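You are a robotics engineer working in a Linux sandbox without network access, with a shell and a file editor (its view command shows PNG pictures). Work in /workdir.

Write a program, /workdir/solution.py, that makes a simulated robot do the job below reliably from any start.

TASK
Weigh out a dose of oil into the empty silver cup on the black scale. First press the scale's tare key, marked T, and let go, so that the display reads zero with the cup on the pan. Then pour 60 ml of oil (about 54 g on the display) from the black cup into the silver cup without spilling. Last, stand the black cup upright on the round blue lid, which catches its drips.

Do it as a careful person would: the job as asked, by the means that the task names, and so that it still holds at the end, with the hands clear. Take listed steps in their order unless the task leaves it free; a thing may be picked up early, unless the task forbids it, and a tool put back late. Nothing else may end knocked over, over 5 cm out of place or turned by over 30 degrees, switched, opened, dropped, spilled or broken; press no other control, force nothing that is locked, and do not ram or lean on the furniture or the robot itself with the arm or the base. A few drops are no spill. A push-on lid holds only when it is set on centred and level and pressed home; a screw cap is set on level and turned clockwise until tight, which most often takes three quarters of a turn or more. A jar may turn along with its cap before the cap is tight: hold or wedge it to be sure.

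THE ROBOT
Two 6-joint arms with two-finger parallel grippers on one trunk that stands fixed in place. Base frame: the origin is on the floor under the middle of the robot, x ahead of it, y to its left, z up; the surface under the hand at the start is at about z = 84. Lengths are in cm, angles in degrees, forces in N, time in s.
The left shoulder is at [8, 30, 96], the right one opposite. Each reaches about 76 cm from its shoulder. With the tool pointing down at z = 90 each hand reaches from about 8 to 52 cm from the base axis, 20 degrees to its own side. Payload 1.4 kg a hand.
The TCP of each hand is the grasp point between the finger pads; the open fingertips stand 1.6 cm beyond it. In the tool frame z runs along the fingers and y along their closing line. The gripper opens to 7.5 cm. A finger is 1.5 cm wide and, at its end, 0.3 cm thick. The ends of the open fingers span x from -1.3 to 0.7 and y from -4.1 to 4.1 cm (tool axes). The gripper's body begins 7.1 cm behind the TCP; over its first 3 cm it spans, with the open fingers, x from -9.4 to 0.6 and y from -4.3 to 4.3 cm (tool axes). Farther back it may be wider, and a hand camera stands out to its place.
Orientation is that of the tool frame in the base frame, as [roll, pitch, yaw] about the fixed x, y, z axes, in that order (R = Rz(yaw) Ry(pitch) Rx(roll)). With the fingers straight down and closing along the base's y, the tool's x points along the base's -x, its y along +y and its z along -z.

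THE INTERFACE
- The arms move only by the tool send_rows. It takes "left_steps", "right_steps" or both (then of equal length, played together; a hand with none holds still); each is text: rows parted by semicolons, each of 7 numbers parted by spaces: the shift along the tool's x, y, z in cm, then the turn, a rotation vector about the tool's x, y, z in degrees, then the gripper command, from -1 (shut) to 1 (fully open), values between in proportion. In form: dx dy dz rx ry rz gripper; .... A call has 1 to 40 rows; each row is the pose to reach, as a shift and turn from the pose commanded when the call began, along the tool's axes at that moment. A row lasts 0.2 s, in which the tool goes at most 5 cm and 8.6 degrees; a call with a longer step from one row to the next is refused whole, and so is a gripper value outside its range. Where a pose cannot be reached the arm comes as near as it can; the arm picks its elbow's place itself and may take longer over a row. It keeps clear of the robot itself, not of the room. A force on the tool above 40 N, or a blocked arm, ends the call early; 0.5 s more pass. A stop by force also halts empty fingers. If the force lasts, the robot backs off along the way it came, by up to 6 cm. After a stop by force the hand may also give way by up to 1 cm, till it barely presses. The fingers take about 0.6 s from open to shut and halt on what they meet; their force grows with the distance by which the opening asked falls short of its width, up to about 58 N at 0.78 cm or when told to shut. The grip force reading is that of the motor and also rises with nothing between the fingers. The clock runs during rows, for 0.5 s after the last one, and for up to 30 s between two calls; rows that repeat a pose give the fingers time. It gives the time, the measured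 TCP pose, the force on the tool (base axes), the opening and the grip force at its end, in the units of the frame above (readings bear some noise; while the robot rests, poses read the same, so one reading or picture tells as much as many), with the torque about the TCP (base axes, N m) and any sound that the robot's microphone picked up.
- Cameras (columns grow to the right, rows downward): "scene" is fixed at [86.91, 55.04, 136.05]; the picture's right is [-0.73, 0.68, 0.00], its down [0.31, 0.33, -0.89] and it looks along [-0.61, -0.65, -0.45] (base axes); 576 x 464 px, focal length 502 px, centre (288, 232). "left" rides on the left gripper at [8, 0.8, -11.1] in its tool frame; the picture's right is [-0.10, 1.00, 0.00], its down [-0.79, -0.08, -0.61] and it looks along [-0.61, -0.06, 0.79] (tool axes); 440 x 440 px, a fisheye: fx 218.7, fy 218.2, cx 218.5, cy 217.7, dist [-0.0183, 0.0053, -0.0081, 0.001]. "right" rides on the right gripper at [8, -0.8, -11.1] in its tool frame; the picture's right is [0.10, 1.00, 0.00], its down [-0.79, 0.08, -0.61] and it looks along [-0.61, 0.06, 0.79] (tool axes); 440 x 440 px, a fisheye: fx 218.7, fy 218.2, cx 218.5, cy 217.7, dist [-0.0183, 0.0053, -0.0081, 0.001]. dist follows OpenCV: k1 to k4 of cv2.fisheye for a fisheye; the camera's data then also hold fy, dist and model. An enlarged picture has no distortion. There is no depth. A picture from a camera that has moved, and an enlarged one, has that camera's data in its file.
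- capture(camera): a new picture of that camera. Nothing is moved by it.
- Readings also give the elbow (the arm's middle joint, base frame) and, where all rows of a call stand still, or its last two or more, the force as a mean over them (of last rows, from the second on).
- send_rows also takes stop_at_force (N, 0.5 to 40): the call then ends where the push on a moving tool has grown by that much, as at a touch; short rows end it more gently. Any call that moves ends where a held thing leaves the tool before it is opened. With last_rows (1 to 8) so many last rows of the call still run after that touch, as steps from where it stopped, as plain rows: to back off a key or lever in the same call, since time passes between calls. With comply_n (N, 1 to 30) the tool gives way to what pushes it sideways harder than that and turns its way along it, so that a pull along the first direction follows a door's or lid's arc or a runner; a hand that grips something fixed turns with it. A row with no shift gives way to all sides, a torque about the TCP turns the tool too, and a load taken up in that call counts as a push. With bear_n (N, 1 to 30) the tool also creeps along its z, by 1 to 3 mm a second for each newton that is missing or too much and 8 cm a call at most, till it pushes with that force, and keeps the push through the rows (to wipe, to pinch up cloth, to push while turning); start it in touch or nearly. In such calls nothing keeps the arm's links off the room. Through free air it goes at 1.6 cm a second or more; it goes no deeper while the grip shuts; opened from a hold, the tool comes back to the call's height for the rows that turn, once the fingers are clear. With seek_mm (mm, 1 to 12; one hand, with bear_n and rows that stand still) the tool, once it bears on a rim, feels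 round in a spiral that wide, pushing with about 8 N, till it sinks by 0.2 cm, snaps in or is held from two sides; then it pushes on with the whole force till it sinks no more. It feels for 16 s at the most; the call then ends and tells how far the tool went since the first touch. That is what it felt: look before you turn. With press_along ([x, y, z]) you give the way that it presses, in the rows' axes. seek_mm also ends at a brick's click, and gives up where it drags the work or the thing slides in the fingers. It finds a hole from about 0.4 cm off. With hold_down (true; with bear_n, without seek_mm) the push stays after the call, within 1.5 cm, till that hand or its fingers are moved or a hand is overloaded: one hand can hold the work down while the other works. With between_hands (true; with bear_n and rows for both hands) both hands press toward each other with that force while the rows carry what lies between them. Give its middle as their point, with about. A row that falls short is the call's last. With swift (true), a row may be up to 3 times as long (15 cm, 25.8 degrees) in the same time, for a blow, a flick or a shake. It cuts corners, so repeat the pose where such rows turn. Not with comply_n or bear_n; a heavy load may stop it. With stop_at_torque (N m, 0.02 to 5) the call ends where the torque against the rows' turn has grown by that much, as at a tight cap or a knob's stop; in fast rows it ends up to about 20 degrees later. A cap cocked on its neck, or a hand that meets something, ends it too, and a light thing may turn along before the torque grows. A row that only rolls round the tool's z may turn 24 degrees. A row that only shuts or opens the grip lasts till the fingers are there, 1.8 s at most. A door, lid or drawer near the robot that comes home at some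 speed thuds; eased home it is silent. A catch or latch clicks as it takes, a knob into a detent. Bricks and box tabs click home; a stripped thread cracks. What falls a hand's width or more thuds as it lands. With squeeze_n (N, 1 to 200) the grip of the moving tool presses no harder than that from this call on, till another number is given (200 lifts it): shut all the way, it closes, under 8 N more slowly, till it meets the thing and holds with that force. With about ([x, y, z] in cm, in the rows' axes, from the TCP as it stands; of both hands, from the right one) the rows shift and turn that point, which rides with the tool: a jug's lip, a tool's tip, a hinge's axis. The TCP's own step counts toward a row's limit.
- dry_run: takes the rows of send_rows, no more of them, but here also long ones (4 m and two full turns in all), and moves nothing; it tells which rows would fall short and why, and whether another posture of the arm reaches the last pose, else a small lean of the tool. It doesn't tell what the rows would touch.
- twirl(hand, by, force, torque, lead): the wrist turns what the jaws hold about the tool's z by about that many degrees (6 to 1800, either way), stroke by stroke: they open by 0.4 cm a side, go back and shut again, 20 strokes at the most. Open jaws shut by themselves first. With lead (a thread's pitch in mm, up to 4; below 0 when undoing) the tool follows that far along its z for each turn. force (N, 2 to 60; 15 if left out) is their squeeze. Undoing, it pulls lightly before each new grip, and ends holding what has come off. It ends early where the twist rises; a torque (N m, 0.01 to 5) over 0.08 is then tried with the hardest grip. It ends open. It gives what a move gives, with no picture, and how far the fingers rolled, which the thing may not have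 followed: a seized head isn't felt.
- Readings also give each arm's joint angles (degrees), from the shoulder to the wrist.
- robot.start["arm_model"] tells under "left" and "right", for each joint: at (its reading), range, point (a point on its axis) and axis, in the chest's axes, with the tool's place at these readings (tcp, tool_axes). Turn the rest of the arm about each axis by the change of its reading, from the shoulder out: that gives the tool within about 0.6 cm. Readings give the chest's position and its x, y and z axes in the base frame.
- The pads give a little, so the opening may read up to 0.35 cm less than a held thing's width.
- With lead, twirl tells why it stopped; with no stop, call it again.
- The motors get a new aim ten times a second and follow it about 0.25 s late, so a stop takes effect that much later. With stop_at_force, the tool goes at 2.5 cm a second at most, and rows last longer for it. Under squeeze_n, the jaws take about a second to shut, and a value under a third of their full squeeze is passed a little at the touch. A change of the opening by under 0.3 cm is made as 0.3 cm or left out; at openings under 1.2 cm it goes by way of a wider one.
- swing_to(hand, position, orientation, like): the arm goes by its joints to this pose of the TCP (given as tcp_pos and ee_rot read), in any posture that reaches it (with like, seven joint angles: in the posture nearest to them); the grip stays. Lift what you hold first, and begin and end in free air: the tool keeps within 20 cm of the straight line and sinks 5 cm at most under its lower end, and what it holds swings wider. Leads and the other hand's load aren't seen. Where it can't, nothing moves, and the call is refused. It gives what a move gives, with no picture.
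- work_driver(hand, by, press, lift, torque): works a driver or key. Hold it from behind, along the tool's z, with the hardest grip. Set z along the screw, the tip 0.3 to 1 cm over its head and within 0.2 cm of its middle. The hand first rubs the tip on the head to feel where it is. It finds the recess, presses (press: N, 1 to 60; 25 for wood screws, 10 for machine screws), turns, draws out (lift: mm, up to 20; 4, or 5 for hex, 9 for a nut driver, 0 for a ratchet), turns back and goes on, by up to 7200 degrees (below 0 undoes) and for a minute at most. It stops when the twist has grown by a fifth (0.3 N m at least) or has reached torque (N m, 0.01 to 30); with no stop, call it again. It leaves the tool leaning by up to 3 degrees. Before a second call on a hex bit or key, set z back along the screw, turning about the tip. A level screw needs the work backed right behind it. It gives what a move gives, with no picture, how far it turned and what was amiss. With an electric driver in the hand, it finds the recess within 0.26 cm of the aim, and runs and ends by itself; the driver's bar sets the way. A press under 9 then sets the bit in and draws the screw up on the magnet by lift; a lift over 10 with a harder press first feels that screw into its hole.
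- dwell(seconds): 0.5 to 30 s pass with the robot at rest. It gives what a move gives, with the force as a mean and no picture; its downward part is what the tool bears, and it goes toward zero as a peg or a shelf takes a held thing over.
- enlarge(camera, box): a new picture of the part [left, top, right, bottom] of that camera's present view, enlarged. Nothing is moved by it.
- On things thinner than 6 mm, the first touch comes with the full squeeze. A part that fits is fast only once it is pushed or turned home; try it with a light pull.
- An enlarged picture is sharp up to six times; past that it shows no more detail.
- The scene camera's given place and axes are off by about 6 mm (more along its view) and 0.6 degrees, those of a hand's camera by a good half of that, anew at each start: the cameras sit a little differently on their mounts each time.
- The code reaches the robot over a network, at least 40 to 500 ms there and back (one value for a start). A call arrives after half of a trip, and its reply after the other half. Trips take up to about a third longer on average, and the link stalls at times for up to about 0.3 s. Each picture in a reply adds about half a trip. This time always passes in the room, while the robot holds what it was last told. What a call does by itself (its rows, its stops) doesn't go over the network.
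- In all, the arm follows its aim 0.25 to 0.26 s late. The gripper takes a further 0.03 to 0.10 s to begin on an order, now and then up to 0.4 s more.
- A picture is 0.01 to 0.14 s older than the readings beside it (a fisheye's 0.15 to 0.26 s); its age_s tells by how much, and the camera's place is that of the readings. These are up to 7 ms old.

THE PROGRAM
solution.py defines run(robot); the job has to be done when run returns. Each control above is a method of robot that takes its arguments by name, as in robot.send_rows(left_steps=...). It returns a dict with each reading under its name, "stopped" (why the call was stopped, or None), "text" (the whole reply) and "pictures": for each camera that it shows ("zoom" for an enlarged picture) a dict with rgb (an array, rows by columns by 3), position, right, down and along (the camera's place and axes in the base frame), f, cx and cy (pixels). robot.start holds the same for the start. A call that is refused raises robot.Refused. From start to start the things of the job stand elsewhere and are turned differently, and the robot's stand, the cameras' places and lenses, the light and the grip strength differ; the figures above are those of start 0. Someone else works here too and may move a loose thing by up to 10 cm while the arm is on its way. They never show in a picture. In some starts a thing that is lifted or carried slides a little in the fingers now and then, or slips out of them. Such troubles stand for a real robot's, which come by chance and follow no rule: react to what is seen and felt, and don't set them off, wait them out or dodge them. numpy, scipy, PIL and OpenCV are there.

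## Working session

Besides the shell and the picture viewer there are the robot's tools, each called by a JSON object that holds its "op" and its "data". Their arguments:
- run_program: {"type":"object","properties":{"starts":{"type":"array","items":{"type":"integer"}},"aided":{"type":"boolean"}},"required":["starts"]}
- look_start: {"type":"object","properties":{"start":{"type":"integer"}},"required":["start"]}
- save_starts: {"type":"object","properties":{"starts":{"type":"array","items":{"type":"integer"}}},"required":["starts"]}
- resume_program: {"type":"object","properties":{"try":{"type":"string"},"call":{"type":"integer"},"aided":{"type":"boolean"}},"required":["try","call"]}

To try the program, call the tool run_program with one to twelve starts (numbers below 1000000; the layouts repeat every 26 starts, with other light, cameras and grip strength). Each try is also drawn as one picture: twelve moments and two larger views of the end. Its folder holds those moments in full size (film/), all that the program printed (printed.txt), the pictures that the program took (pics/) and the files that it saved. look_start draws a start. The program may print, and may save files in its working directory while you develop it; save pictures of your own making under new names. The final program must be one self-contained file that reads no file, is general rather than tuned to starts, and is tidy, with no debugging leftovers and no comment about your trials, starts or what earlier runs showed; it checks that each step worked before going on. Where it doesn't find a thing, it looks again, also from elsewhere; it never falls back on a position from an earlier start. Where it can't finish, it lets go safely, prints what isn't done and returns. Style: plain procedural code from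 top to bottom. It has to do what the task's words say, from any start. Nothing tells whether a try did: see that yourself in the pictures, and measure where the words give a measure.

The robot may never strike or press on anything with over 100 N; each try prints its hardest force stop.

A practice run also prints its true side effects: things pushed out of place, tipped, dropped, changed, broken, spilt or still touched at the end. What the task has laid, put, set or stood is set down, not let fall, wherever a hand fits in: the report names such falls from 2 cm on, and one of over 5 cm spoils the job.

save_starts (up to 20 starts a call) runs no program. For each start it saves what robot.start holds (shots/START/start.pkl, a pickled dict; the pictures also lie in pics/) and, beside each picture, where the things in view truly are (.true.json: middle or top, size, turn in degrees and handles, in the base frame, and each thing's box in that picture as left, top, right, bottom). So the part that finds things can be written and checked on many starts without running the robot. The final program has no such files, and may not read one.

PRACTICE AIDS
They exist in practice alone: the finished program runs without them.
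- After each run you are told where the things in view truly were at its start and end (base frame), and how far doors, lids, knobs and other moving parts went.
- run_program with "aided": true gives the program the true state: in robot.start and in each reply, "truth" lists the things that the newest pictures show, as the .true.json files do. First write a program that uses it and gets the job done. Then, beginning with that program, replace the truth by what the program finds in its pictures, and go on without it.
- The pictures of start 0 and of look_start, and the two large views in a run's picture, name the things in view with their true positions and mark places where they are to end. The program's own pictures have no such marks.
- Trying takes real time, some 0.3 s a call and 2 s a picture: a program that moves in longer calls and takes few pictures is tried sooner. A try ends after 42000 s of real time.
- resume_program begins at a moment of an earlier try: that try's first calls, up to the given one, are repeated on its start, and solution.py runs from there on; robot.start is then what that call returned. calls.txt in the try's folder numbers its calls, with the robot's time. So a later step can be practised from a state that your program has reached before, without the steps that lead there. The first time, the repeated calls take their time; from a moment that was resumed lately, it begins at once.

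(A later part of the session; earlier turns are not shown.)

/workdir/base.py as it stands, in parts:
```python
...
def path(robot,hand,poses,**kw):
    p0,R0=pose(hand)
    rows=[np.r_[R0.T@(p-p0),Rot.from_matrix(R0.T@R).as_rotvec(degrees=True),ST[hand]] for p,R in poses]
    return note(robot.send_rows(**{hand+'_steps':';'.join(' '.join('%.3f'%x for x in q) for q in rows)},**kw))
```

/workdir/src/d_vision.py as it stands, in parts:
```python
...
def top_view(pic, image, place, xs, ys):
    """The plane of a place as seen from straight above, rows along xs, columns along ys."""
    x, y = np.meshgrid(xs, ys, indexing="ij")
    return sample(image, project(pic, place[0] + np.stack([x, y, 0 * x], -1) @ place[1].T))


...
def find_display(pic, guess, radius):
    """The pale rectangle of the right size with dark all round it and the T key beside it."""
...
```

View /workdir/v/a.png

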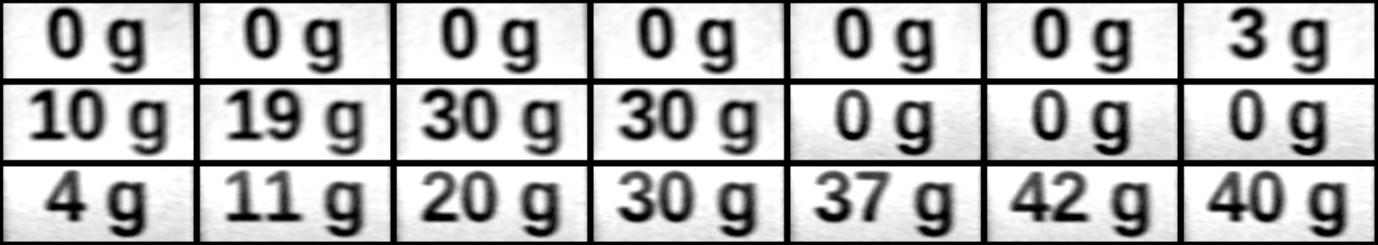

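```bash
cd /workdir && ls -la . src runs && cat src/a_head.py src/c_geom.py
```

```text
.:
total 112
drwxr-xr-x  9 agent agent 4096 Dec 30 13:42 .
drwxr-xr-x 22 root  root  4096 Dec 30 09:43 ..
drwxr-xr-x  2 agent agent 4096 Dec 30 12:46 __pycache__
-rw-r--r--  1 agent agent 2368 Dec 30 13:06 base.py
-rw-r--r--  1 agent agent 1648 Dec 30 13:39 cal.py
-rw-r--r--  1 agent agent 1372 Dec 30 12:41 camlib.py
-rw-r--r--  1 agent agent 2808 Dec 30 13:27 core.py
-rw-r--r--  1 agent agent 1044 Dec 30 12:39 ex1.py
-rw-r--r--  1 agent agent 1846 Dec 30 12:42 ex2.py
-rw-r--r--  1 agent agent 1634 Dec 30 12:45 ex3.py
-rw-r--r--  1 agent agent 1024 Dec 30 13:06 ex4.py
-rw-r--r--  1 agent agent 3149 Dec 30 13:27 ex5.py
-rw-r--r--  1 agent agent 1860 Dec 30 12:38 kin.py
-rw-r--r--  1 agent agent  867 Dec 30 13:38 lm.py
-rw-r--r--  1 agent agent  644 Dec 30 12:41 mont.py
-rw-r--r--  1 agent agent  954 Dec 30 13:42 ocr0.py
drwxr-xr-x  2 agent agent 4096 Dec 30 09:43 pics
-rw-r--r--  1 agent agent 1198 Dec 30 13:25 reach.py
drwxr-xr-x 10 agent agent 4096 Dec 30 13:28 runs
drwxr-xr-x 28 agent agent 4096 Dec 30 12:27 shots
-rw-r--r--  1 agent agent 5957 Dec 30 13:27 solution.py
drwxr-xr-x  2 agent agent 4096 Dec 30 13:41 src
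drwxr-xr-x  3 agent agent 4096 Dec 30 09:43 start0
-rw-r--r--  1 agent agent 1671 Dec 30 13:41 tv.py
drwxr-xr-x  2 agent agent 4096 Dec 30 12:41 v
-rw-r--r--  1 agent agent 4296 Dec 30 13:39 vis0.py

runs:
total 40
drwxr-xr-x 10 agent agent 4096 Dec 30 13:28 .
drwxr-xr-x  9 agent agent 4096 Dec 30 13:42 ..
drwxr-xr-x  4 agent agent 4096 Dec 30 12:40 003_start0
drwxr-xr-x  4 agent agent 4096 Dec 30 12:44 004_start0
drwxr-xr-x  4 agent agent 4096 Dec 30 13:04 005_start0
drwxr-xr-x  4 agent agent 4096 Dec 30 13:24 006_start0
drwxr-xr-x  4 agent agent 4096 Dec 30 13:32 007_start13
drwxr-xr-x  4 agent agent 4096 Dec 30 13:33 007_start20
drwxr-xr-x  4 agent agent 4096 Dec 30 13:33 007_start29
drwxr-xr-x  4 agent agent 4096 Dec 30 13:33 007_start7

src:
total 28
drwxr-xr-x 2 agent agent 4096 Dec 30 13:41 .
drwxr-xr-x 9 agent agent 4096 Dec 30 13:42 ..
-rw-r--r-- 1 agent agent 1519 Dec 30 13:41 a_head.py
-rw-r--r-- 1 agent agent 1460 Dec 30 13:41 c_geom.py
-rw-r--r-- 1 agent agent 9275 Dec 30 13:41 d_vision.py
"""Tare the scale, pour 54 g of oil into the silver cup, stand the black cup on the blue lid.

The right hand does the work and steers by its own camera; the left camera reads the
display during the pour. Lengths are in cm, angles in degrees. A place is a pair of a
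position and a rotation matrix in the base frame, as the arm that looked at it reads it.
"""
import cv2
import numpy as np
from scipy.spatial.transform import Rotation

UP = np.array([0.0, 0.0, 1.0])
UPRIGHT = np.eye(3)
BENCH = 84.0
DOSE = 54                                  # grams

# The things: radius at the top, radius at the foot, height.
BLACK_CUP = (3.15, 2.87, 8.0)
SILVER_MOUTH = (2.95, 2.95, 0.0)
LID = (5.8, 5.8, 1.2)
SILVER_HEIGHT = 7.0

# The scale, from the middle of its display: x away from the reader, y to the reader's left.
DISPLAY = (2.55, 6.2)
PAN_HEIGHT = 1.8
PAN_MIDDLE = np.array([8.6, 0.0, 0.0])
PAN_HALF = np.array([11.0, 8.5])
KEY = np.array([0.0, -5.5, 0.3])

# The right arm and its hold on the black cup.
ARM_AXIS = np.array([6.0, -30.0])
FINGERTIP = np.array([-0.3, 0.0, 1.6])     # in the tool frame
GRIP_PITCH = 24                            # flat for reach, yet the camera clears the bench
GRIP_POINT = np.array([-0.2, 0.0, 2.0])    # the TCP from the cup's middle
GRIP_REACH = 72.3                          # from the arm's axis, at that pitch
POUR_YAW = -35                             # the hand's heading from the arm's line
POUR_SIDE = -45                            # the oil leaves here, clear of the finger


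# ---------------------------------------------------------------- geometry

def turn(vector):
    return Rotation.from_rotvec(vector, degrees=True).as_matrix()


def turn_of(matrix):
    return Rotation.from_matrix(matrix).as_rotvec(degrees=True)


def unit(v):
    return v / np.linalg.norm(v, axis=-1, keepdims=True)


def level(heading):
    return np.array([np.cos(np.radians(heading)), np.sin(np.radians(heading)), 0.0])


def heading_of(v):
    return np.degrees(np.arctan2(v[..., 1], v[..., 0]))


def arm_heading(p):
    return heading_of(p[:2] - ARM_AXIS)


def arm_distance(p):
    return np.linalg.norm(p[:2] - ARM_AXIS)


def angle_between(a, b):
    return np.degrees(np.arccos(np.clip(unit(a) @ unit(b), -1, 1)))


def axes_about(z, ahead):
    """Axes with this z, and x as near to `ahead` as can be."""
    y = unit(np.cross(z, ahead))
    return np.c_[np.cross(y, z), y, z]


def tool_axes(heading, pitch):
    """Fingers along the heading, `pitch` below level, and closing level."""
    z = level(heading) * np.cos(np.radians(pitch)) - UP * np.sin(np.radians(pitch))
    y = level(heading + 90)
    return np.c_[np.cross(y, z), y, z]


def gap_to_scale(display, points):
    """Level distance of points from the scale's outline, below zero over the scale."""
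    p, R = display
    beyond = np.abs((points - p) @ R - PAN_MIDDLE)[..., :2] - PAN_HALF
    return np.linalg.norm(np.maximum(beyond, 0), axis=-1) + np.minimum(beyond.max(-1), 0)
```

```bash
cd /workdir && cat src/d_vision.py
```

```text
# ---------------------------------------------------------------- pictures

def project(pic, points):
    c = (points - pic["position"]) @ np.array([pic["right"], pic["down"], pic["along"]]).T
    if "dist" in pic:
        side = np.hypot(c[..., 0], c[..., 1]) + 1e-9
        angle = np.minimum(np.arctan2(side, c[..., 2]), 1.5)
        gain = angle * np.polyval([*pic["dist"][::-1], 1], angle**2) / side
    else:
        gain = 1 / np.maximum(c[..., 2], 0.1)
    return np.stack([pic["cx"] + pic["f"] * gain * c[..., 0],
                     pic["cy"] + pic.get("fy", pic["f"]) * gain * c[..., 1]], -1)


def in_view(pic, pixels):
    """Inside the frame and, for a fisheye, inside its lit circle."""
    inside = (pixels.min(-1) > 3) & (pixels.max(-1) < min(pic["rgb"].shape[:2]) - 4)
    if "dist" in pic:
        inside &= np.linalg.norm(pixels - [pic["cx"], pic["cy"]], axis=-1) < 1.04 * pic["f"]
    return inside


def sample(image, pixels):
    return cv2.remap(image, pixels.astype(np.float32), None, cv2.INTER_LINEAR,
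                     borderMode=cv2.BORDER_REPLICATE)


def brightness(pic):
    return cv2.GaussianBlur(pic["rgb"].max(2).astype(np.float32), (0, 0), 0.6)


def lack_of_blue(pic):
    rgb = cv2.GaussianBlur(pic["rgb"].astype(np.float32), (0, 0), 0.8)
    blue = (rgb[..., 2] - rgb[..., :2].max(2)) / (rgb[..., 2] + 15)
    return 150 - 130 * np.clip((blue - 0.1) / 0.5, 0, 1)


def top_view(pic, image, place, xs, ys):
    """The plane of a place as seen from straight above, rows along xs, columns along ys."""
    x, y = np.meshgrid(xs, ys, indexing="ij")
    return sample(image, project(pic, place[0] + np.stack([x, y, 0 * x], -1) @ place[1].T))


def round_solid(shape):
    top, foot, height = shape
    circle = np.array([level(a) for a in range(0, 360, 5)])
    return np.r_[top * circle + UP * height / 2, foot * circle - UP * height / 2]


def outline(pic, solid, place, count):
    """Evenly spaced points on a convex solid's outline, as offsets from its middle."""
    p, R = place
    points = solid @ R.T
    sight = points + p - pic["position"]
    along = unit(p - pic["position"])
    flat = sight @ np.linalg.svd(along[None])[2][1:].T / (sight @ along)[:, None]
    hull = cv2.convexHull(flat.astype(np.float32), returnPoints=False).ravel()
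    hull = np.append(hull, hull[0])
    length = np.r_[0, np.cumsum(np.linalg.norm(np.diff(flat[hull], axis=0), axis=1))]
    at = np.linspace(0, length[-1], count, endpoint=False)
    return np.stack([np.interp(at, length, points[hull, k]) for k in range(3)], 1)


def outward_normals(pixels):
    tangent = np.roll(pixels, 1, -2) - np.roll(pixels, -1, -2) + 1e-9
    normals = unit(tangent) @ [[0, 1], [-1, 0]]
    spokes = pixels - pixels.mean(-2, keepdims=True)
    return normals * np.sign(np.sum(normals * spokes, (-1, -2), keepdims=True))


def fit_outline(pic, image, solid, place, reach, spread=1.5, lean=3.0):
    """Draw a solid's outline onto edges that are brighter outside, up to `reach` away.

    `spread` and `lean` tell how well the place is known already. Returns the better place
    and the share of the outline that then lies on such an edge.
    """
    p, R = place
    prior = np.repeat([spread, lean], 3) ** -2.0
    pixel = np.linalg.norm(pic["position"] - p) / pic["f"]
    for span in np.geomspace(max(reach / pixel, 3), 2, 6):
        points = outline(pic, solid, (p, R), 120)
        pixels = project(pic, p + points)
        normals = outward_normals(pixels)
        steps = np.arange(-np.ceil(span) - 1, np.ceil(span) + 1.1, 0.25)
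        profile = sample(image, pixels[:, None] + normals[:, None] * steps[:, None])
        rise, steps, rows = profile[:, 8:] - profile[:, :-8], steps[4:-4], np.arange(120)
        best = np.argmax(rise / np.sqrt(profile[:, :-8] + 20) * np.exp(-(steps / span)**2 / 3), 1)
        best = np.where(np.abs(steps - steps[best, None]) <= 1, rise, -np.inf).argmax(1)
        gaps = steps[best]
        strength = np.clip(rise[rows, best] / 10 - 0.5, 0, 1)
        strength *= (np.abs(gaps) < span) & in_view(pic, pixels)
        nudges = [*np.eye(3), *(np.cross(np.radians(e), points) for e in np.eye(3))]
        slopes = np.stack([np.sum((project(pic, p + points + 0.01 * n) - pixels) * normals, 1)
                           for n in nudges], 1) / 0.01
        drift = np.r_[p - place[0], turn_of(R @ place[1].T)]
        step = np.zeros(6)
        for width in np.geomspace(span, max(span / 4, 0.8), 6):
            weighted = slopes.T * strength / (1 + ((gaps - slopes @ step) / width)**2)**2 / 2
            step = np.linalg.solve(weighted @ slopes + np.diag(prior),
                                   weighted @ gaps - prior * drift)
        p, R = p + step[:3], turn(step[3:]) @ R
    return (p, R), np.mean(strength * (np.abs(gaps - slopes @ step) < 1.25))


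def find_round(pic, image, shape, guess, radius, depth, margin, allowed=None):
    """Search for a round dark thing within `radius` of the guess, and `depth` over and under.

    `margin` is how far from the outline its inside and outside are compared.
    Returns its place and the share of its outline that was seen.
    """
    solid = round_solid(shape)
    points = outline(pic, solid, (guess, UPRIGHT), 36)
    across = np.arange(-radius, radius + 0.01, max(margin, radius / 36))
    heights = np.linspace(-depth, depth, 2 * round(depth / 0.6) + 1)
    spots = np.stack(np.meshgrid(across, across, heights), -1).reshape(-1, 3)
    spots = guess + spots[np.linalg.norm(spots[:, :2], axis=1) <= radius]
    spots = spots[in_view(pic, project(pic, spots))]
    if allowed:
        spots = spots[allowed(spots)]
    if not len(spots):
        return None, 0.0
    sight = spots - pic["position"]
    swing = heading_of(sight) - heading_of(guess - pic["position"])
    pixels = project(pic, spots[:, None] + points @ turn(np.outer(-swing, UP)))
    normals = outward_normals(pixels) * (margin * pic["f"] / np.linalg.norm(sight, axis=1))[:, None, None]
    inner = sample(image, pixels - 1.5 * normals)
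    outer = np.max([sample(image, pixels + k * normals) for k in (0.0, 0.5, 1.0)], 0)
    contrast = np.clip((outer - inner) / (outer + inner + 20), -0.1, 0.3)
    score = np.mean(contrast * in_view(pic, pixels), 1)
    fits = []
    for _ in range(3):
        spot = spots[score.argmax()]
        fits.append(fit_outline(pic, image, solid, (spot, UPRIGHT), 2.5 * margin))
        score[np.linalg.norm(spots - spot, axis=1) < 4 * margin] = -1
    return max(fits, key=lambda fit: fit[1])


def find_black_cup(pic, display, guess, radius):
    place, seen = find_round(pic, brightness(pic), BLACK_CUP, guess, radius, 1.8, 0.5,
                             lambda spots: gap_to_scale(display, spots) > -1.5)
    return place if seen > 0.6 else None


def find_silver_mouth(pic, guess, radius, depth=1.8):
    place, seen = find_round(pic, brightness(pic), SILVER_MOUTH, guess, radius, depth, 0.22)
    return place if seen > 0.5 else None


def find_lid(pic, guess, radius):
    place, seen = find_round(pic, lack_of_blue(pic), LID, guess, radius, 1.8, 0.7)
    return place if seen > 0.55 else None


def fit_display(pic, place, reach):
    corners = np.array([[-1, -1, 0], [-1, 1, 0], [1, 1, 0], [1, -1, 0]]) * [*DISPLAY, 0] / 2
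    place, seen = fit_outline(pic, 255 - brightness(pic), corners, place, reach)
    return place if seen > 0.7 else None


def find_display(pic, guess, radius):
    """The pale rectangle of the right size with dark all round it and the T key beside it."""
    across = np.arange(-radius, radius, 0.125)
    image = brightness(pic)
    top = top_view(pic, image, (guess, UPRIGHT), across, across)
    found = []
    for threshold in range(60, 235, 12):
        bright = cv2.morphologyEx(np.uint8(top > threshold), cv2.MORPH_OPEN, np.ones((2, 2)))
        for contour in cv2.findContours(bright, cv2.RETR_LIST, cv2.CHAIN_APPROX_SIMPLE)[0]:
            (column, row), sides, angle = cv2.minAreaRect(contour)
            size = np.sort(sides) * 0.125 / DISPLAY
            filled = cv2.contourArea(cv2.convexHull(contour)) / max(sides[0] * sides[1], 1)
            if size.min() < 0.7 or size.max() > 1.4 or filled < 0.8:
                continue
            heading = (-angle if sides[0] > sides[1] else 90 - angle) + 90
            R = turn(UP * (heading % 180 - 90))
            p = guess + [0.125 * row - radius, 0.125 * column - radius, 0]
            p = pic["position"] + (p - pic["position"]) / size.mean()
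            around = top_view(pic, image, (p, R), np.linspace(-2, 2, 9), np.linspace(-4, 4, 17))
            rim = np.median(np.r_[around[0], around[-1], around[:, 0], around[:, -1]])
            found.append((rim / np.percentile(around[2:-2, 3:-3], 75), (p, R)))
    for darkness, place in sorted(found, key=lambda entry: entry[0])[:8]:
        place = fit_display(pic, place, 0.7) if darkness < 0.75 else None
        if place and shows_key(pic, image, place):
            return place
    return None


def shows_key(pic, image, display):
    """Whether the white T stands out at the key's place."""
    across = np.linspace(-0.8, 0.8, 17)
    patch = top_view(pic, image, (display[0] + display[1] @ KEY, display[1]), across, across)
    return patch[3:-3, 3:-3].max() > 1.25 * np.percentile(patch, 25) + 12
```

```bash
cd /workdir && cat core.py ex5.py ocr0.py
```

```text
import numpy as np, cv2, pickle
from scipy.spatial.transform import Rotation
UP=np.array([0,0,1.])
def turn(v): return Rotation.from_rotvec(v,degrees=True).as_matrix()
def turn_of(R): return Rotation.from_matrix(R).as_rotvec(degrees=True)
def level(a): return np.array([np.cos(np.radians(a)),np.sin(np.radians(a)),0])
def tool_axes(head,pitch):
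    z=level(head)*np.cos(np.radians(pitch))-UP*np.sin(np.radians(pitch)); y=level(head+90)
    return np.c_[np.cross(y,z),y,z]
def pose(st,hand):
    r=st['read']
    return np.array(r[hand+'_tcp_pos']),Rotation.from_euler('xyz',r[hand+'_ee_rot'],degrees=True).as_matrix()
def send(st,hand,aims,**options):
    p0,R0=st['aim'][hand]
    rows=[np.r_[R0.T@(p-p0),turn_of(R0.T@R),st['grip'][hand]] for p,R in aims]
    text=';'.join(' '.join('%.3f'%v for v in row) for row in rows)
    st['read']=st['robot'].send_rows(**{hand+'_steps':text},**options)
    st['aim'][hand]=aims[-1]
    if st['read']['stopped']: st['aim'][hand]=(pose(st,hand)[0],aims[-1][1]); print('STOP',st['read']['stopped'][:80])
    return st['read']['stopped']
def move(st,hand,p,R,speed=15,spin=30,rest=1,**options):
    (p0,R0),(pm,Rm)=st['aim'][hand],pose(st,hand)
    shift=np.asarray(p)-pm; by=turn_of(R0@Rm.T@R@R0.T)
    n=int(np.clip(np.ceil(7.5*max(np.linalg.norm(shift)/speed,np.linalg.norm(by)/spin)),1,40-rest))
    u=np.minimum(np.arange(1,n+rest+1)/n,1); u=u*u*(3-2*u)
    s=send(st,hand,[(p0+k*shift,turn(k*by)@R0) for k in u],**options)
    p1,R1=pose(st,hand)
    print('t %.1f'%st['read']['t'],hand[0],np.round(p,1),'err',np.round(p1-p,2),np.round(turn_of(R1@R.T),1),'F',st['read'][hand+'_contact_force'],'sag',np.round(p1-st['aim'][hand][0],1))
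    return s
def settle(st,hand,p,R,**k):
    move(st,hand,p,R,**k)
    for _ in range(2):
        q,Q=pose(st,hand)
        if np.linalg.norm(q-p)<0.25 and np.linalg.norm(turn_of(Q@R.T))<1.5: break
        move(st,hand,p,R,speed=5,spin=10)
def begin(robot):
    st={'robot':robot,'read':robot.start,'grip':{'left':1,'right':1}}
    st['aim']={h:pose(st,h) for h in('left','right')}
    return st
LOG=[]
def shot(st,name,cam,box=None):
    r=st['robot'].enlarge(camera=cam,box=box) if box else st['robot'].capture(camera=cam)
    pic=r['pictures']['zoom' if box else cam]
    LOG.append(dict(name=name,pic=pic,truth=r.get('truth'),read={k:v for k,v in st['read'].items() if k not in('pictures','truth','text')}))
    return pic
def dump(): pickle.dump(LOG,open('log.pkl','wb'))
def head(p): return np.degrees(np.arctan2(p[1]+30,p[0]-6))
KNOWN={}
def tr(n):
    for t in LOG[-1]['truth']: KNOWN[t['name']]=np.array(t['centre'])
    return KNOWN[n]
import sys; sys.path.insert(0,'/workdir')
from camlib import project
def boxat(pic,P,half):
    u=project(pic,P); return [int(u[0]-half),int(u[1]-half),int(u[0]+half),int(u[1]+half)]
def run(robot):
    st=begin(robot)
    for h,s in (('right',-1),('left',1)): move(st,h,[34,30*s,106],tool_axes(0,80),speed=22)
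    move(st,'right',[37,-14,111],tool_axes(20,66),speed=22)
    shot(st,'survey','right')
    key,cup,sil,lid=[tr(n) for n in ['kitchen scale tare button','drip cup','oil cup','grease tub lid']]
    R=tool_axes(head(key),78); tip=R@[-0.3,0,1.6]; st['grip']['right']=-1
    move(st,'right',key+[0,0,7]-tip,R); shot(st,'key7','right')
    settle(st,'right',key+[0,0,2.5]-tip,R); shot(st,'key2','right')
    move(st,'right',key+[0,0,-3]-tip,R,speed=3,stop_at_force=10); print(st['read']['right_tcp_pos'])
    move(st,'right',key+[0,0,7]-tip,R,rest=5); shot(st,'keyup','right')
    st['grip']['right']=1
    cup=tr('drip cup')
    h=level(head(cup)); R=tool_axes(head(cup),24); g=np.r_[cup[:2],90]-0.5*h
    move(st,'right',g-10*h+[0,0,11],tool_axes(head(cup),42)); shot(st,'cupA','right'); print('cup',cup,tr('drip cup'))
    cup=tr('drip cup'); h=level(head(cup)); R=tool_axes(head(cup),24); g=np.r_[cup[:2],90]-0.5*h
    settle(st,'right',g-8*h+[0,0,3],R); shot(st,'cupB','right'); print('cup',tr('drip cup'))
    if np.linalg.norm(tr('drip cup')-cup)>1: dump(); return
    settle(st,'right',g-3.5*h,R); shot(st,'cupC','right'); print('cup',tr('drip cup'))
    if np.linalg.norm(tr('drip cup')-cup)>1: dump(); return
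    settle(st,'right',g,R,speed=4); shot(st,'cupD','right'); print('cup',tr('drip cup'))
    st['grip']['right']=-1; send(st,'right',[st['aim']['right']]*6,squeeze_n=35); shot(st,'held','right')
    settle(st,'right',g+[0,0,11],R,speed=6); shot(st,'lifted','right')
    hh=head(sil)-30; R0=tool_axes(hh,24); d=level(hh-50)
    def pp(phi):
        T=turn(np.cross(UP,d)*phi); s=np.radians(max(phi,25))
        lip=np.r_[sil[:2],92.8+1.2/np.sin(s)+3.2/np.tan(s)]
        return lip-T@(3.1*d+2.0*UP+0.5*level(hh)),T@R0
    p,R1=pp(0)
    settle(st,'right',p-5*d+[0,0,1],R1,speed=8,spin=20); shot(st,'pre0','right')
    disp=sil+[-9.8,0,-3.5]
    move(st,'left',disp+[-4,28,19],tool_axes(-80,55)); pic=shot(st,'watch','left')
    settle(st,'right',*pp(25),speed=4,spin=12); shot(st,'pre25','right')
    shot(st,'zoom','left',boxat(pic,disp,40)); shot(st,'watch25','left')
    move(st,'right',p-5*d+[0,0,1],R1,speed=4,spin=12)
    move(st,'left',[34,30,106],tool_axes(0,80),speed=22)
    h=level(head(lid)); R=tool_axes(head(lid),24); g=np.r_[lid[:2],91.2]-1.5*h
    settle(st,'right',g-9*h+[0,0,8],R,speed=8,spin=20); shot(st,'lidA','right')
    settle(st,'right',g-1*h+[0,0,3],R,speed=6); shot(st,'lidB','right')
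    p0,R0=st['aim']['right']
    for k in range(1,8):
        send(st,'right',[(p0+[0,0,-k*1.0+j*0.33],R0) for j in (2,1,0)]); q,Q=pose(st,'right')
        print('down',k,q,np.round(turn_of(Q@R.T),1),st['read']['right_contact_force'],[t for t in st['read']['truth'] if t['name']=='drip cup'][0]['foot_top_z'])
    shot(st,'lidC','right')
    st['grip']['right']=1; send(st,'right',[st['aim']['right']]*4); print(pose(st,'right')[0]); shot(st,'open','right')
    move(st,'right',pose(st,'right')[0]-8*h+[0,0,2],R,speed=6); shot(st,'end','right')
    dump()
    for i in range(30): print(' '*60)
from tv import *
def ink_of(pic,place,k=0.05):
    g=pic['rgb'].astype(np.float32).mean(2)
    face=top_view(pic,g,place,np.arange(1.15,-1.151,-k),np.arange(2.95,-2.951,-k))
    lo,hi=np.percentile(face,[2,75]); return np.clip((hi-face)/(hi-lo),0,1)
if __name__=='__main__':
    ims=[];S=[]
    for run in ['005_start0','006_start0']:
        for n,r in pickle.load(open(f'runs/{run}/log.pkl','rb')):
            if n[0]=='Z':
                pic=r['pictures']['zoom']; pl=find_display(pic,np.array([39.4,-12,85.8]),10)
                if pl is None: print(run,n,'none'); continue
                k=ink_of(pic,pl); S.append(k); c=np.where(k.max(0)>0.5)[0]; r_=np.where(k.max(1)>0.5)[0]
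                print(n,c[[0,-1]],r_[[0,-1]],end='; ')
                ims.append(np.pad(255*(1-k),2))
    while len(ims)%7: ims.append(ims[0]*0)
    cv2.imwrite('v/a.png',cv2.resize(np.vstack([np.hstack(ims[i:i+7]) for i in range(0,len(ims),7)]),None,fx=1.6,fy=1.6))
```

```bash
cd /workdir && cat tv.py cal.py reach.py kin.py lm.py mont.py; ls shots/0 shots/0/pics; python3 - <<'E'
import json,glob
f=sorted(glob.glob('shots/0/pics/*scene*.true.json'))[0]
t=json.load(open(f))
print(json.dumps(t)[:2500])
E
```

```text
import pickle,time,sys
exec(''.join(open(f'src/{n}.py').read() for n in ['a_head','c_geom','d_vision']))
def T(e,n):
    t=[t for t in e['truth'] if t['name']==n]; return np.array(t[0]['centre']) if t else None
_fr=find_round
def find_round(*a,**k):
    t=time.time(); r=_fr(*a,**k); find_round.info='seen %.2f %.1fs'%(r[1],time.time()-t); return r
def show(pl,true): return 'None' if pl is None else '%s %s'%(np.round(pl[0]-true,1),np.round(turn_of(pl[1]),0))
if __name__=='__main__':
  for s in (7,13,20,29):
    L=pickle.load(open(f'runs/007_start{s}/log.pkl','rb'))
    e=L[0]; disp=T(e,'counting scale')+[-8.6,0,0.9]; sil=T(e,'oil cup')+[0,0,3.5]; lid=T(e,'grease tub lid'); cup=T(e,'drip cup'); D=(disp,UPRIGHT)
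    for e in L:
        n=e['name']; pic=e['pic']; o=[]
        if n=='survey': o.append('disp '+show(find_display(pic,np.array([48,-10,85.8]),30),disp))
        if n in('key7','keyup','zoom','watch'): o.append('disp '+show(find_display(pic,disp,10),disp))
        if n=='survey': o.append('cup '+show(find_black_cup(pic,D,np.array([45,0,88.]),26),cup)+find_round.info)
        if n in('cupA','cupB','cupC'): o.append('cup '+show(find_black_cup(pic,D,cup,12 if n=='cupA' else 4),cup)+find_round.info)
        if n=='survey': o.append('sil '+show(find_silver_mouth(pic,sil+[-1.8,0,0],8),sil)+find_round.info)
        if n in('pre0','pre25'): o.append('sil '+show(find_silver_mouth(pic,sil,4),sil)+find_round.info)
        if n=='survey': o.append('lid '+show(find_lid(pic,np.array([55,5,84.6]),28),lid)+find_round.info)
        if n in('lidA','lidB'): o.append('lid '+show(find_lid(pic,lid,5),lid)+find_round.info)
        if o: print(s,n,' | '.join(o))
from vis0 import *
import pickle,json
from scipy.optimize import least_squares
def T(e,n): return [t for t in e['truth'] if t['name']==n][0]
# scale outline gives the pose; rectify the top
ims=[]
for s,name in [(7,'key7'),(20,'key7'),(29,'keyup'),(13,'keyup')]:
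    e=[e for e in pickle.load(open(f'runs/007_start{s}/log.pkl','rb')) if e['name']==name][0]; pic=e['pic']
    c=np.array(T(e,'counting scale')['centre'])+[0,0,0.9]
    a=np.radians(np.arange(0,360,5)); rr=2.0
    sol=np.c_[np.sign(np.cos(a+.01))*(11-rr)+rr*np.cos(a),np.sign(np.sin(a+.01))*(8.5-rr)+rr*np.sin(a),0*a]
    sol=np.r_[sol,sol-[0,0,0.6]]
    p,R,q=fit(pic,brightness(pic),sol,c,np.eye(3),2,3,2.5); print(s,p-c,turn_of(R),q)
    X,Y=np.meshgrid(np.arange(-3,-12,-1/30),np.arange(9,-9,-1/30),indexing='ij')
    im=sample(pic['rgb'],project(pic,np.stack([X,Y,0*X],-1)@R.T+p)).copy()
    for k in range(0,540,30): im[:6,k]=255
    for k in range(0,270,30): im[k,:6]=255
    ims.append(im)
cv2.imwrite('v/a.png',np.vstack([np.hstack(ims[:2]),np.hstack(ims[2:])])[...,::-1])
# cup taper
for rt,rb in [(3.1,3.1),(3.1,3.0),(3.1,2.9),(3.1,2.8),(3.15,2.9),(3.2,2.9),(3.2,3.0),(3.15,3.0)]:
    out=[]
    for s in (7,20,29):
        for e in pickle.load(open(f'runs/007_start{s}/log.pkl','rb')):
            if e['name'] in('cupA','cupB','cupC'):
                c=np.array(T(e,'drip cup')['centre']); pic=e['pic']
                p,R,q=fit(pic,brightness(pic),np.r_[ring(rt,4),ring(rb,-4)],c,np.eye(3),2,3,2.5)
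                _,st,m=fit.dbg; out.append((q,np.sqrt(np.sum(st*np.minimum(m*m,1))/st.sum())))
    print(rt,rb,np.round(np.mean(out,0),3),np.round([o[0] for o in out],2))
from kin import *
def unit(a): return np.array([np.cos(np.radians(a)),np.sin(np.radians(a)),0])
def pour_pose(tgt,head,pitch,alpha,phi,below=2.0):
    R0=tool(head,pitch); d=unit(head+alpha)
    T=rod(np.cross([0,0,1],d),np.radians(phi)); s=np.radians(phi)
    lip=np.array([tgt[0],tgt[1],92.8+1.2/np.sin(s)+3.2/np.tan(s)+2.0])
    return lip-T@(3.1*d+np.array([0,0,below])+0.5*unit(head)),T@R0
hand='right'; base=np.array([6,-30])
for pitch in [24]:
 for alpha in [-45,-50,-55,-60]:
  for tgt in [(59.8,-7),(54.8,-12),(49.8,-17)]:
    h0=np.degrees(np.arctan2(*(np.array(tgt)-base)[::-1]))
    out=[]
    for dh in [-40,-30,-20,-10,0]:
        q=None;w=[];Q=[]
        for phi in [25,40,55,70,85]:
            p,R=pour_pose(tgt,h0+dh,pitch,alpha,phi); q,e,mg=ik(hand,p,R,q); mg[2]-=12; w.append(mg.min()-e*20);Q.append(q)
        out.append('%d:%3.0f%s'%(dh,min(w),np.round(Q[-1][2:]).astype(int)))
    print(pitch,alpha,tgt,' '.join(out))
for pitch,z in [(26,90.9),(24,91.2),(22,91.5),(19,91.2)]:
    for r in np.arange(70,76,0.2):
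        q,e,mg=ik(hand,np.r_[base,z]+r*unit(36.7),tool(36.7,pitch))
        if q[2]<30 or e>0.05: break
    print(pitch,'max reach with elbow>=30:',round(r-0.2,1))
import numpy as np, pickle
from scipy.spatial.transform import Rotation as Rot
from scipy.optimize import least_squares
S=pickle.load(open('/workdir/shots/0/start.pkl','rb'))
M=S['arm_model']; CH=np.array([0,0,96.])
IDX=[0,1,3,4,5,6]
def rod(a,t):
    K=np.array([[0,-a[2],a[1]],[a[2],0,-a[0]],[-a[1],a[0],0]])
    return np.eye(3)+np.sin(t)*K+(1-np.cos(t))*K@K
def fk(hand,q,M=M,pts=False):
    m=M[hand]; R=np.eye(3); p=np.zeros(3); P=[];A=[]
    for i,qi in zip(IDX,q):
        a=np.array(m['axis'][i]); a/=np.linalg.norm(a); c=np.array(m['point'][i])
        P.append(R@c+p+CH); A.append(R@a)
        r=rod(a,np.radians(qi-m['at'][i]))
        p=p+R@(c-r@c); R=R@r
    T=np.array(m['tool_axes']).T
    out=(R@np.array(m['tcp'])+p+CH, R@T)
    return out+(np.array(P),np.array(A)) if pts else out
def ik(hand,p,R,q0=None):
    m=M[hand]; lo=np.array([m['range'][i][0] for i in IDX]); hi=np.array([m['range'][i][1] for i in IDX])
    q=np.array([m['at'][i] for i in IDX]) if q0 is None else np.array(q0,float)
    for it in range(60):
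        pp,RR,P,A=fk(hand,q,pts=True)
        e=np.r_[p-pp,20*Rot.from_matrix(R@RR.T).as_rotvec()]
        if np.linalg.norm(e)<1e-3: break
        J=np.vstack([np.cross(A,pp-P).T,20*A.T])
        dq=np.degrees(J.T@np.linalg.solve(J@J.T+1.0*np.eye(6),e))
        q=np.clip(q+dq*min(1,20/np.abs(dq).max()),lo,hi)
    return q,np.linalg.norm(e),np.minimum(q-lo,hi-q)
def tool(head,pitch,roll=0):
    h,t=np.radians([head,pitch])
    z=np.array([np.cos(h)*np.cos(t),np.sin(h)*np.cos(t),-np.sin(t)]); y=np.array([-np.sin(h),np.cos(h),0])
    return np.c_[np.cross(y,z),y,z]@rod([0,0,1],np.radians(roll))
if __name__=='__main__':
    for h in M:
        print(h,fk(h,[M[h]['at'][i] for i in IDX]))
    for q3 in [2,30,60,90,120,150,175]:
        _,_,P,_=fk('left',[0,26,q3,0,90,0],pts=True); print(q3,np.linalg.norm(P[3]-P[1]))
import sys,pickle,numpy as np,cv2
# usage: lm.py size cols run:name,name ...
size,cols=int(sys.argv[1]),int(sys.argv[2]); ims=[]
for a in sys.argv[3:]:
    run,names=a.split(':'); L=pickle.load(open(f'runs/{run}/log.pkl','rb'))
    for n in names.split(','):
        k=None
        if '#' in n: n,k=n.split('#')
        es=[e for e in L if e['name']==n]
        for e in (es if k is None else es[int(k):][:1]):
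            im=e['pic']['rgb']; im=im[::-1,::-1] if im.shape[0]==im.shape[1] else im
            im=cv2.resize(np.ascontiguousarray(im),(size,size),interpolation=cv2.INTER_AREA if size<440 else cv2.INTER_CUBIC)
            cv2.putText(im,run.split('start')[1]+' '+n,(3,12),0,0.45,(255,60,60),1); ims.append(im)
while len(ims)%cols: ims.append(ims[0]*0)
cv2.imwrite('v/a.png',np.vstack([np.hstack(ims[i:i+cols]) for i in range(0,len(ims),cols)])[...,::-1])
import sys
from PIL import Image, ImageDraw
# usage: mont.py out cols size [r] files...
out,cols,size=sys.argv[1],int(sys.argv[2]),int(sys.argv[3]); fs=sys.argv[4:]
rot=fs[0]=='r'; fs=fs[1:] if rot else fs
rows=(len(fs)+cols-1)//cols
W=Image.new('RGB',(cols*size,rows*size))
for i,f in enumerate(fs):
    im=Image.open(f).convert('RGB')
    if rot and im.size[0]==im.size[1]: im=im.rotate(180)
    k=size/max(im.size); im=im.resize((int(im.size[0]*k),int(im.size[1]*k)),Image.LANCZOS)
    ImageDraw.Draw(im).text((3,3),'/'.join(f.replace('/pics','').split('/')[-2:]),fill=(255,60,60))
    W.paste(im,(size*(i%cols),size*(i//cols)))
W.save(out)
shots/0:
pics
start.pkl

shots/0/pics:
000_left.json
000_left.png
000_left.true.json
000_right.json
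000_right.png
000_right.true.json
000_scene.json
000_scene.png
000_scene.true.json
{"time_s": 0.0, "things": [{"name": "kitchen scale tare button", "centre": [39.4, -17.5, 85.9], "handles": [[39.4, -17.5, 86.1]], "moves": "slides", "axis": [0.0, 0.0, -1.0], "now": -0.0, "shut_open": [0.0, 0.2], "box": [208, 250, 217, 255]}, {"name": "drip cup", "centre": [41.8, 2.6, 88.0], "size": [6.4, 6.2, 8.0], "yaw": -139.0, "tilt": 0, "foot_top_z": [84.0, 92.0], "box": [251, 260, 290, 321]}, {"name": "oil cup", "centre": [49.8, -12.0, 89.3], "size": [6.4, 6.2, 7.0], "yaw": 0.0, "tilt": 0, "foot_top_z": [85.8, 92.8], "box": [160, 241, 199, 294]}, {"name": "grease tub lid", "centre": [55.0, 9.0, 84.6], "size": [11.6, 11.6, 1.2], "yaw": 0.0, "tilt": 0, "foot_top_z": [84.0, 85.2], "box": [191, 335, 271, 396]}, {"name": "drill chart", "centre": [39.0, 20.0, 84.0], "corners": [[45.8, 30.9, 84.0], [31.1, 30.1, 84.0], [32.2, 9.1, 84.0], [46.9, 9.9, 84.0]], "top_z": 84.2, "own_corners": [[32.2, 9.1, 84.0], [46.9, 9.9, 84.0], [45.8, 30.9, 84.0], [31.1, 30.1, 84.0]], "lies_open": 1.0, "box": [277, 304, 438, 420]}, {"name": "route card pasted on hardboard", "centre": [55.0, -36.0, 84.2], "size": [13.2, 9.2, 0.3], "yaw": -86.0, "tilt": 0, "foot_top_z": [84.0, 84.3], "box": [60, 234, 134, 274]}, {"name": "counting scale", "centre": [48.0, -12.0, 84.9], "size": [17.0, 22.0, 1.8], "yaw": -90.0, "tilt": 0, "foot_top_z": [84.0, 85.8], "box": [116, 246, 252, 328]}, {"name": "clutch tester lever", "centre": [61.0, 18.6, 95.4], "handles": [[61.0, 11.5, 96.1]], "moves": "turns", "axis": [0.0, 0.0, -1.0], "pivot": [61.0, 31.0, 94.3], "now": -0.0, "shut_open": [0.0, 70.0], "box": [174, 300, 329, 449]}, {"name": "route card pasted on hardboard", "centre": [55.0, -52.0, 84.2], "size": [13.2, 9.2, 0.3], "yaw":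 -86.0, "tilt": 0, "foot_top_z": [84.0, 84.3], "box": [32, 211, 99, 243]}, {"name": "rubber stamp", "centre": [70.0, -36.0, 87.9], "size": [6.2, 3.2, 7.8], "yaw": -90.0, "tilt": 0, "foot_top_z": [84.0, 91.8], "handles": [[70.0, -36.0, 90.1]], "box": [1, 244, 33, 289]}, {"name": "test report", "centre": [39.5, -63.0, 84.0], "corners": [[32.5, -52.2, 84.0], [31.7, -73.2, 84.0], [46.5, -73.8, 84.0], [47.3, -52.8, 84.0]], "top_z": 84.2, "own_corners": [[31.7, -73.2, 84.0], [46.5, -73.8, 84.0], [47.3, -52.8, 84.0], [32.5, -52.2, 84.0]], "lies_open": 1.0, "box": [65, 176, 128, 215]}, {"name": "flange nut", "centre": [73.2, -18.0, 85.2], "size": [3.3, 2.9, 1.8], "yaw": -79.0, "tilt": 0, "foot_top_z": [84.3, 86.1], "box": [24, 318, 48, 339]}, {"name": "ink pad", "centre": [72.0,
```

View /workdir/start0/pics/000_scene.png

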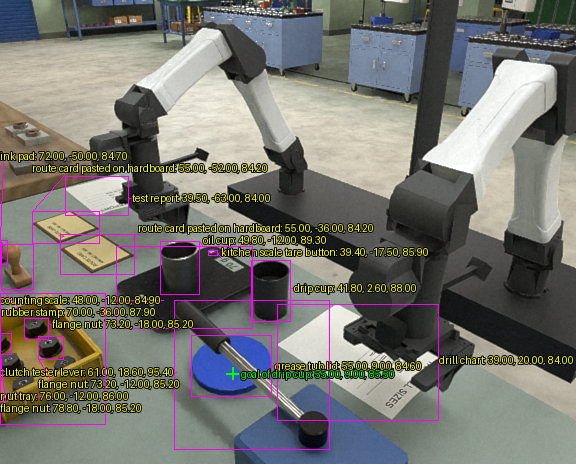

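```bash
cd /workdir && cat > src/e_read.py <<'E'


def display_ink(pic, display):
    """The display's face at 20 pixels to the cm: 0 where it is pale, 1 where it is dark."""
    grey = pic["rgb"].astype(np.float32).mean(2)
    face = top_view(pic, grey, display, np.linspace(1.2, -1.15, 48), np.linspace(2.7, -2.7, 109))
    dark, pale = np.percentile(face[3:-3], [2, 75])
    return np.clip((pale - face) / max(pale - dark, 1), 0, 1)


def digit_cells(ink):
    """The digits' cells from left to right, counted back from the unit at the text's end."""
    inked = np.flatnonzero(ink[5:35].sum(0) > 3)
    if not len(inked):
        return []
    count = round((inked[-1] - inked[0] - 35) / DIGIT_PITCH)
    middles = [round(inked[-1] - 45 - DIGIT_PITCH * k) for k in range(count)][::-1]
    padded = np.pad(ink, ((2, 0), (16, 0)))
    return [padded[:42, middle:middle + 32] for middle in middles]


def read_digits(pic, display):
    """The number on the display, or None where it cannot be read for sure."""
    shades = np.float32([[" .+#".index(c) for c in line[1:-1]] for line in DIGITS.split("\n")[1:]])
    patterns = [cv2.resize(part, None, fx=3, fy=3) for part in np.hsplit(shades, 10)]
    text = ""
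    for cell in digit_cells(display_ink(pic, display)):
        scores = [cv2.matchTemplate(cell, p, cv2.TM_CCOEFF_NORMED).max() for p in patterns]
        if max(scores) < 0.85:
            return None
        text += str(np.argmax(scores))
    return int(text) if text else None
E
cat > mkdig.py <<'E'
import pickle,sys,os
from PIL import Image,ImageDraw,ImageFont
exec(''.join(open(f'src/{n}.py').read() for n in ['a_head','c_geom','d_vision','e_read']))
DIGIT_PITCH=24.5
def old_samples():
    lab={'005_start0':dict(Z25=0,Z30=0,Z45=0,Z48=3,Z51=10,Z54=19,Z57=30,Zend=30),'006_start0':dict(Z40=0,Z45=0,Z48=0,Z51=4,Z54=11,Z57=20,Z60=30,Z63=37,Z=42,Zend=40)}
    out=[]
    for run,l in lab.items():
        for n,r in pickle.load(open(f'runs/{run}/log.pkl','rb')):
            if n in l:
                pic=r['pictures']['zoom']; pl=find_display(pic,np.array([39.4,-12,85.8]),10)
                out.append((display_ink(pic,pl),l[n]))
    return out
def build(samples):
    cells={d:[] for d in range(10)}
    for ink,v in samples:
        cs=digit_cells(ink)
        if len(cs)!=len(str(v)): print('count?',v,len(cs)); continue
        for c,ch in zip(cs,str(v)): cells[int(ch)].append(c)
    cols=[]
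    for d in range(10):
        if cells[d]:
            ref=cells[d][0][3:39,3:30]
            for it in range(2):
                al=[]
                for c in cells[d]:
                    m=cv2.matchTemplate(c,ref,cv2.TM_CCOEFF_NORMED); y,x=np.unravel_index(m.argmax(),m.shape); al.append(c[y:y+36,x:x+27])
                ref=np.mean(al,0)
        else:
            im=Image.new('L',(200,200)); ImageDraw.Draw(im).text((20,20),str(d),fill=255,font=ImageFont.load_default(140),stroke_width=4)
            a=np.array(im.crop(im.getbbox()).resize((21,31),Image.LANCZOS))/255.
            ref=np.zeros((36,27),np.float32); ref[3:34,3:24]=a; ref=cv2.GaussianBlur(ref,(0,0),1)
        cols.append(cv2.resize(ref.astype(np.float32),(9,12),interpolation=cv2.INTER_AREA))
    A=np.hstack(cols); lines=['|'+''.join(' .+#'[int(min(3,round(v*3.2)))] for v in row)+'|' for row in A]
    print({d:len(c) for d,c in cells.items()})
    open('src/b_digits.py','w').write('\n# The display\'s digits, three pixels to a sign, and how far apart they stand.\nDIGIT_PITCH = 24.5\nDIGITS = """\n'+'\n'.join(lines)+'"""\n')
    print('\n'.join(lines))
if __name__=='__main__':
    S=old_samples()
    if os.path.exists('digit_samples.pkl'): S+=pickle.load(open('digit_samples.pkl','rb'))
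    build(S)
E
python3 mkdig.py
```

```text
Traceback (most recent call last):
  File "/workdir/mkdig.py", line 41, in <module>
    build(S)
    ~~~~~^^^
  File "/workdir/mkdig.py", line 27, in build
    m=cv2.matchTemplate(c,ref,cv2.TM_CCOEFF_NORMED); y,x=np.unravel_index(m.argmax(),m.shape); al.append(c[y:y+36,x:x+27])
cv2.error: OpenCV(4.12.0) /io/opencv/modules/imgproc/src/templmatch.cpp:1168: error: (-215:Assertion failed) (depth == CV_8U || depth == CV_32F) && type == _templ.type() && _img.dims() <= 2 in function 'matchTemplate'
```

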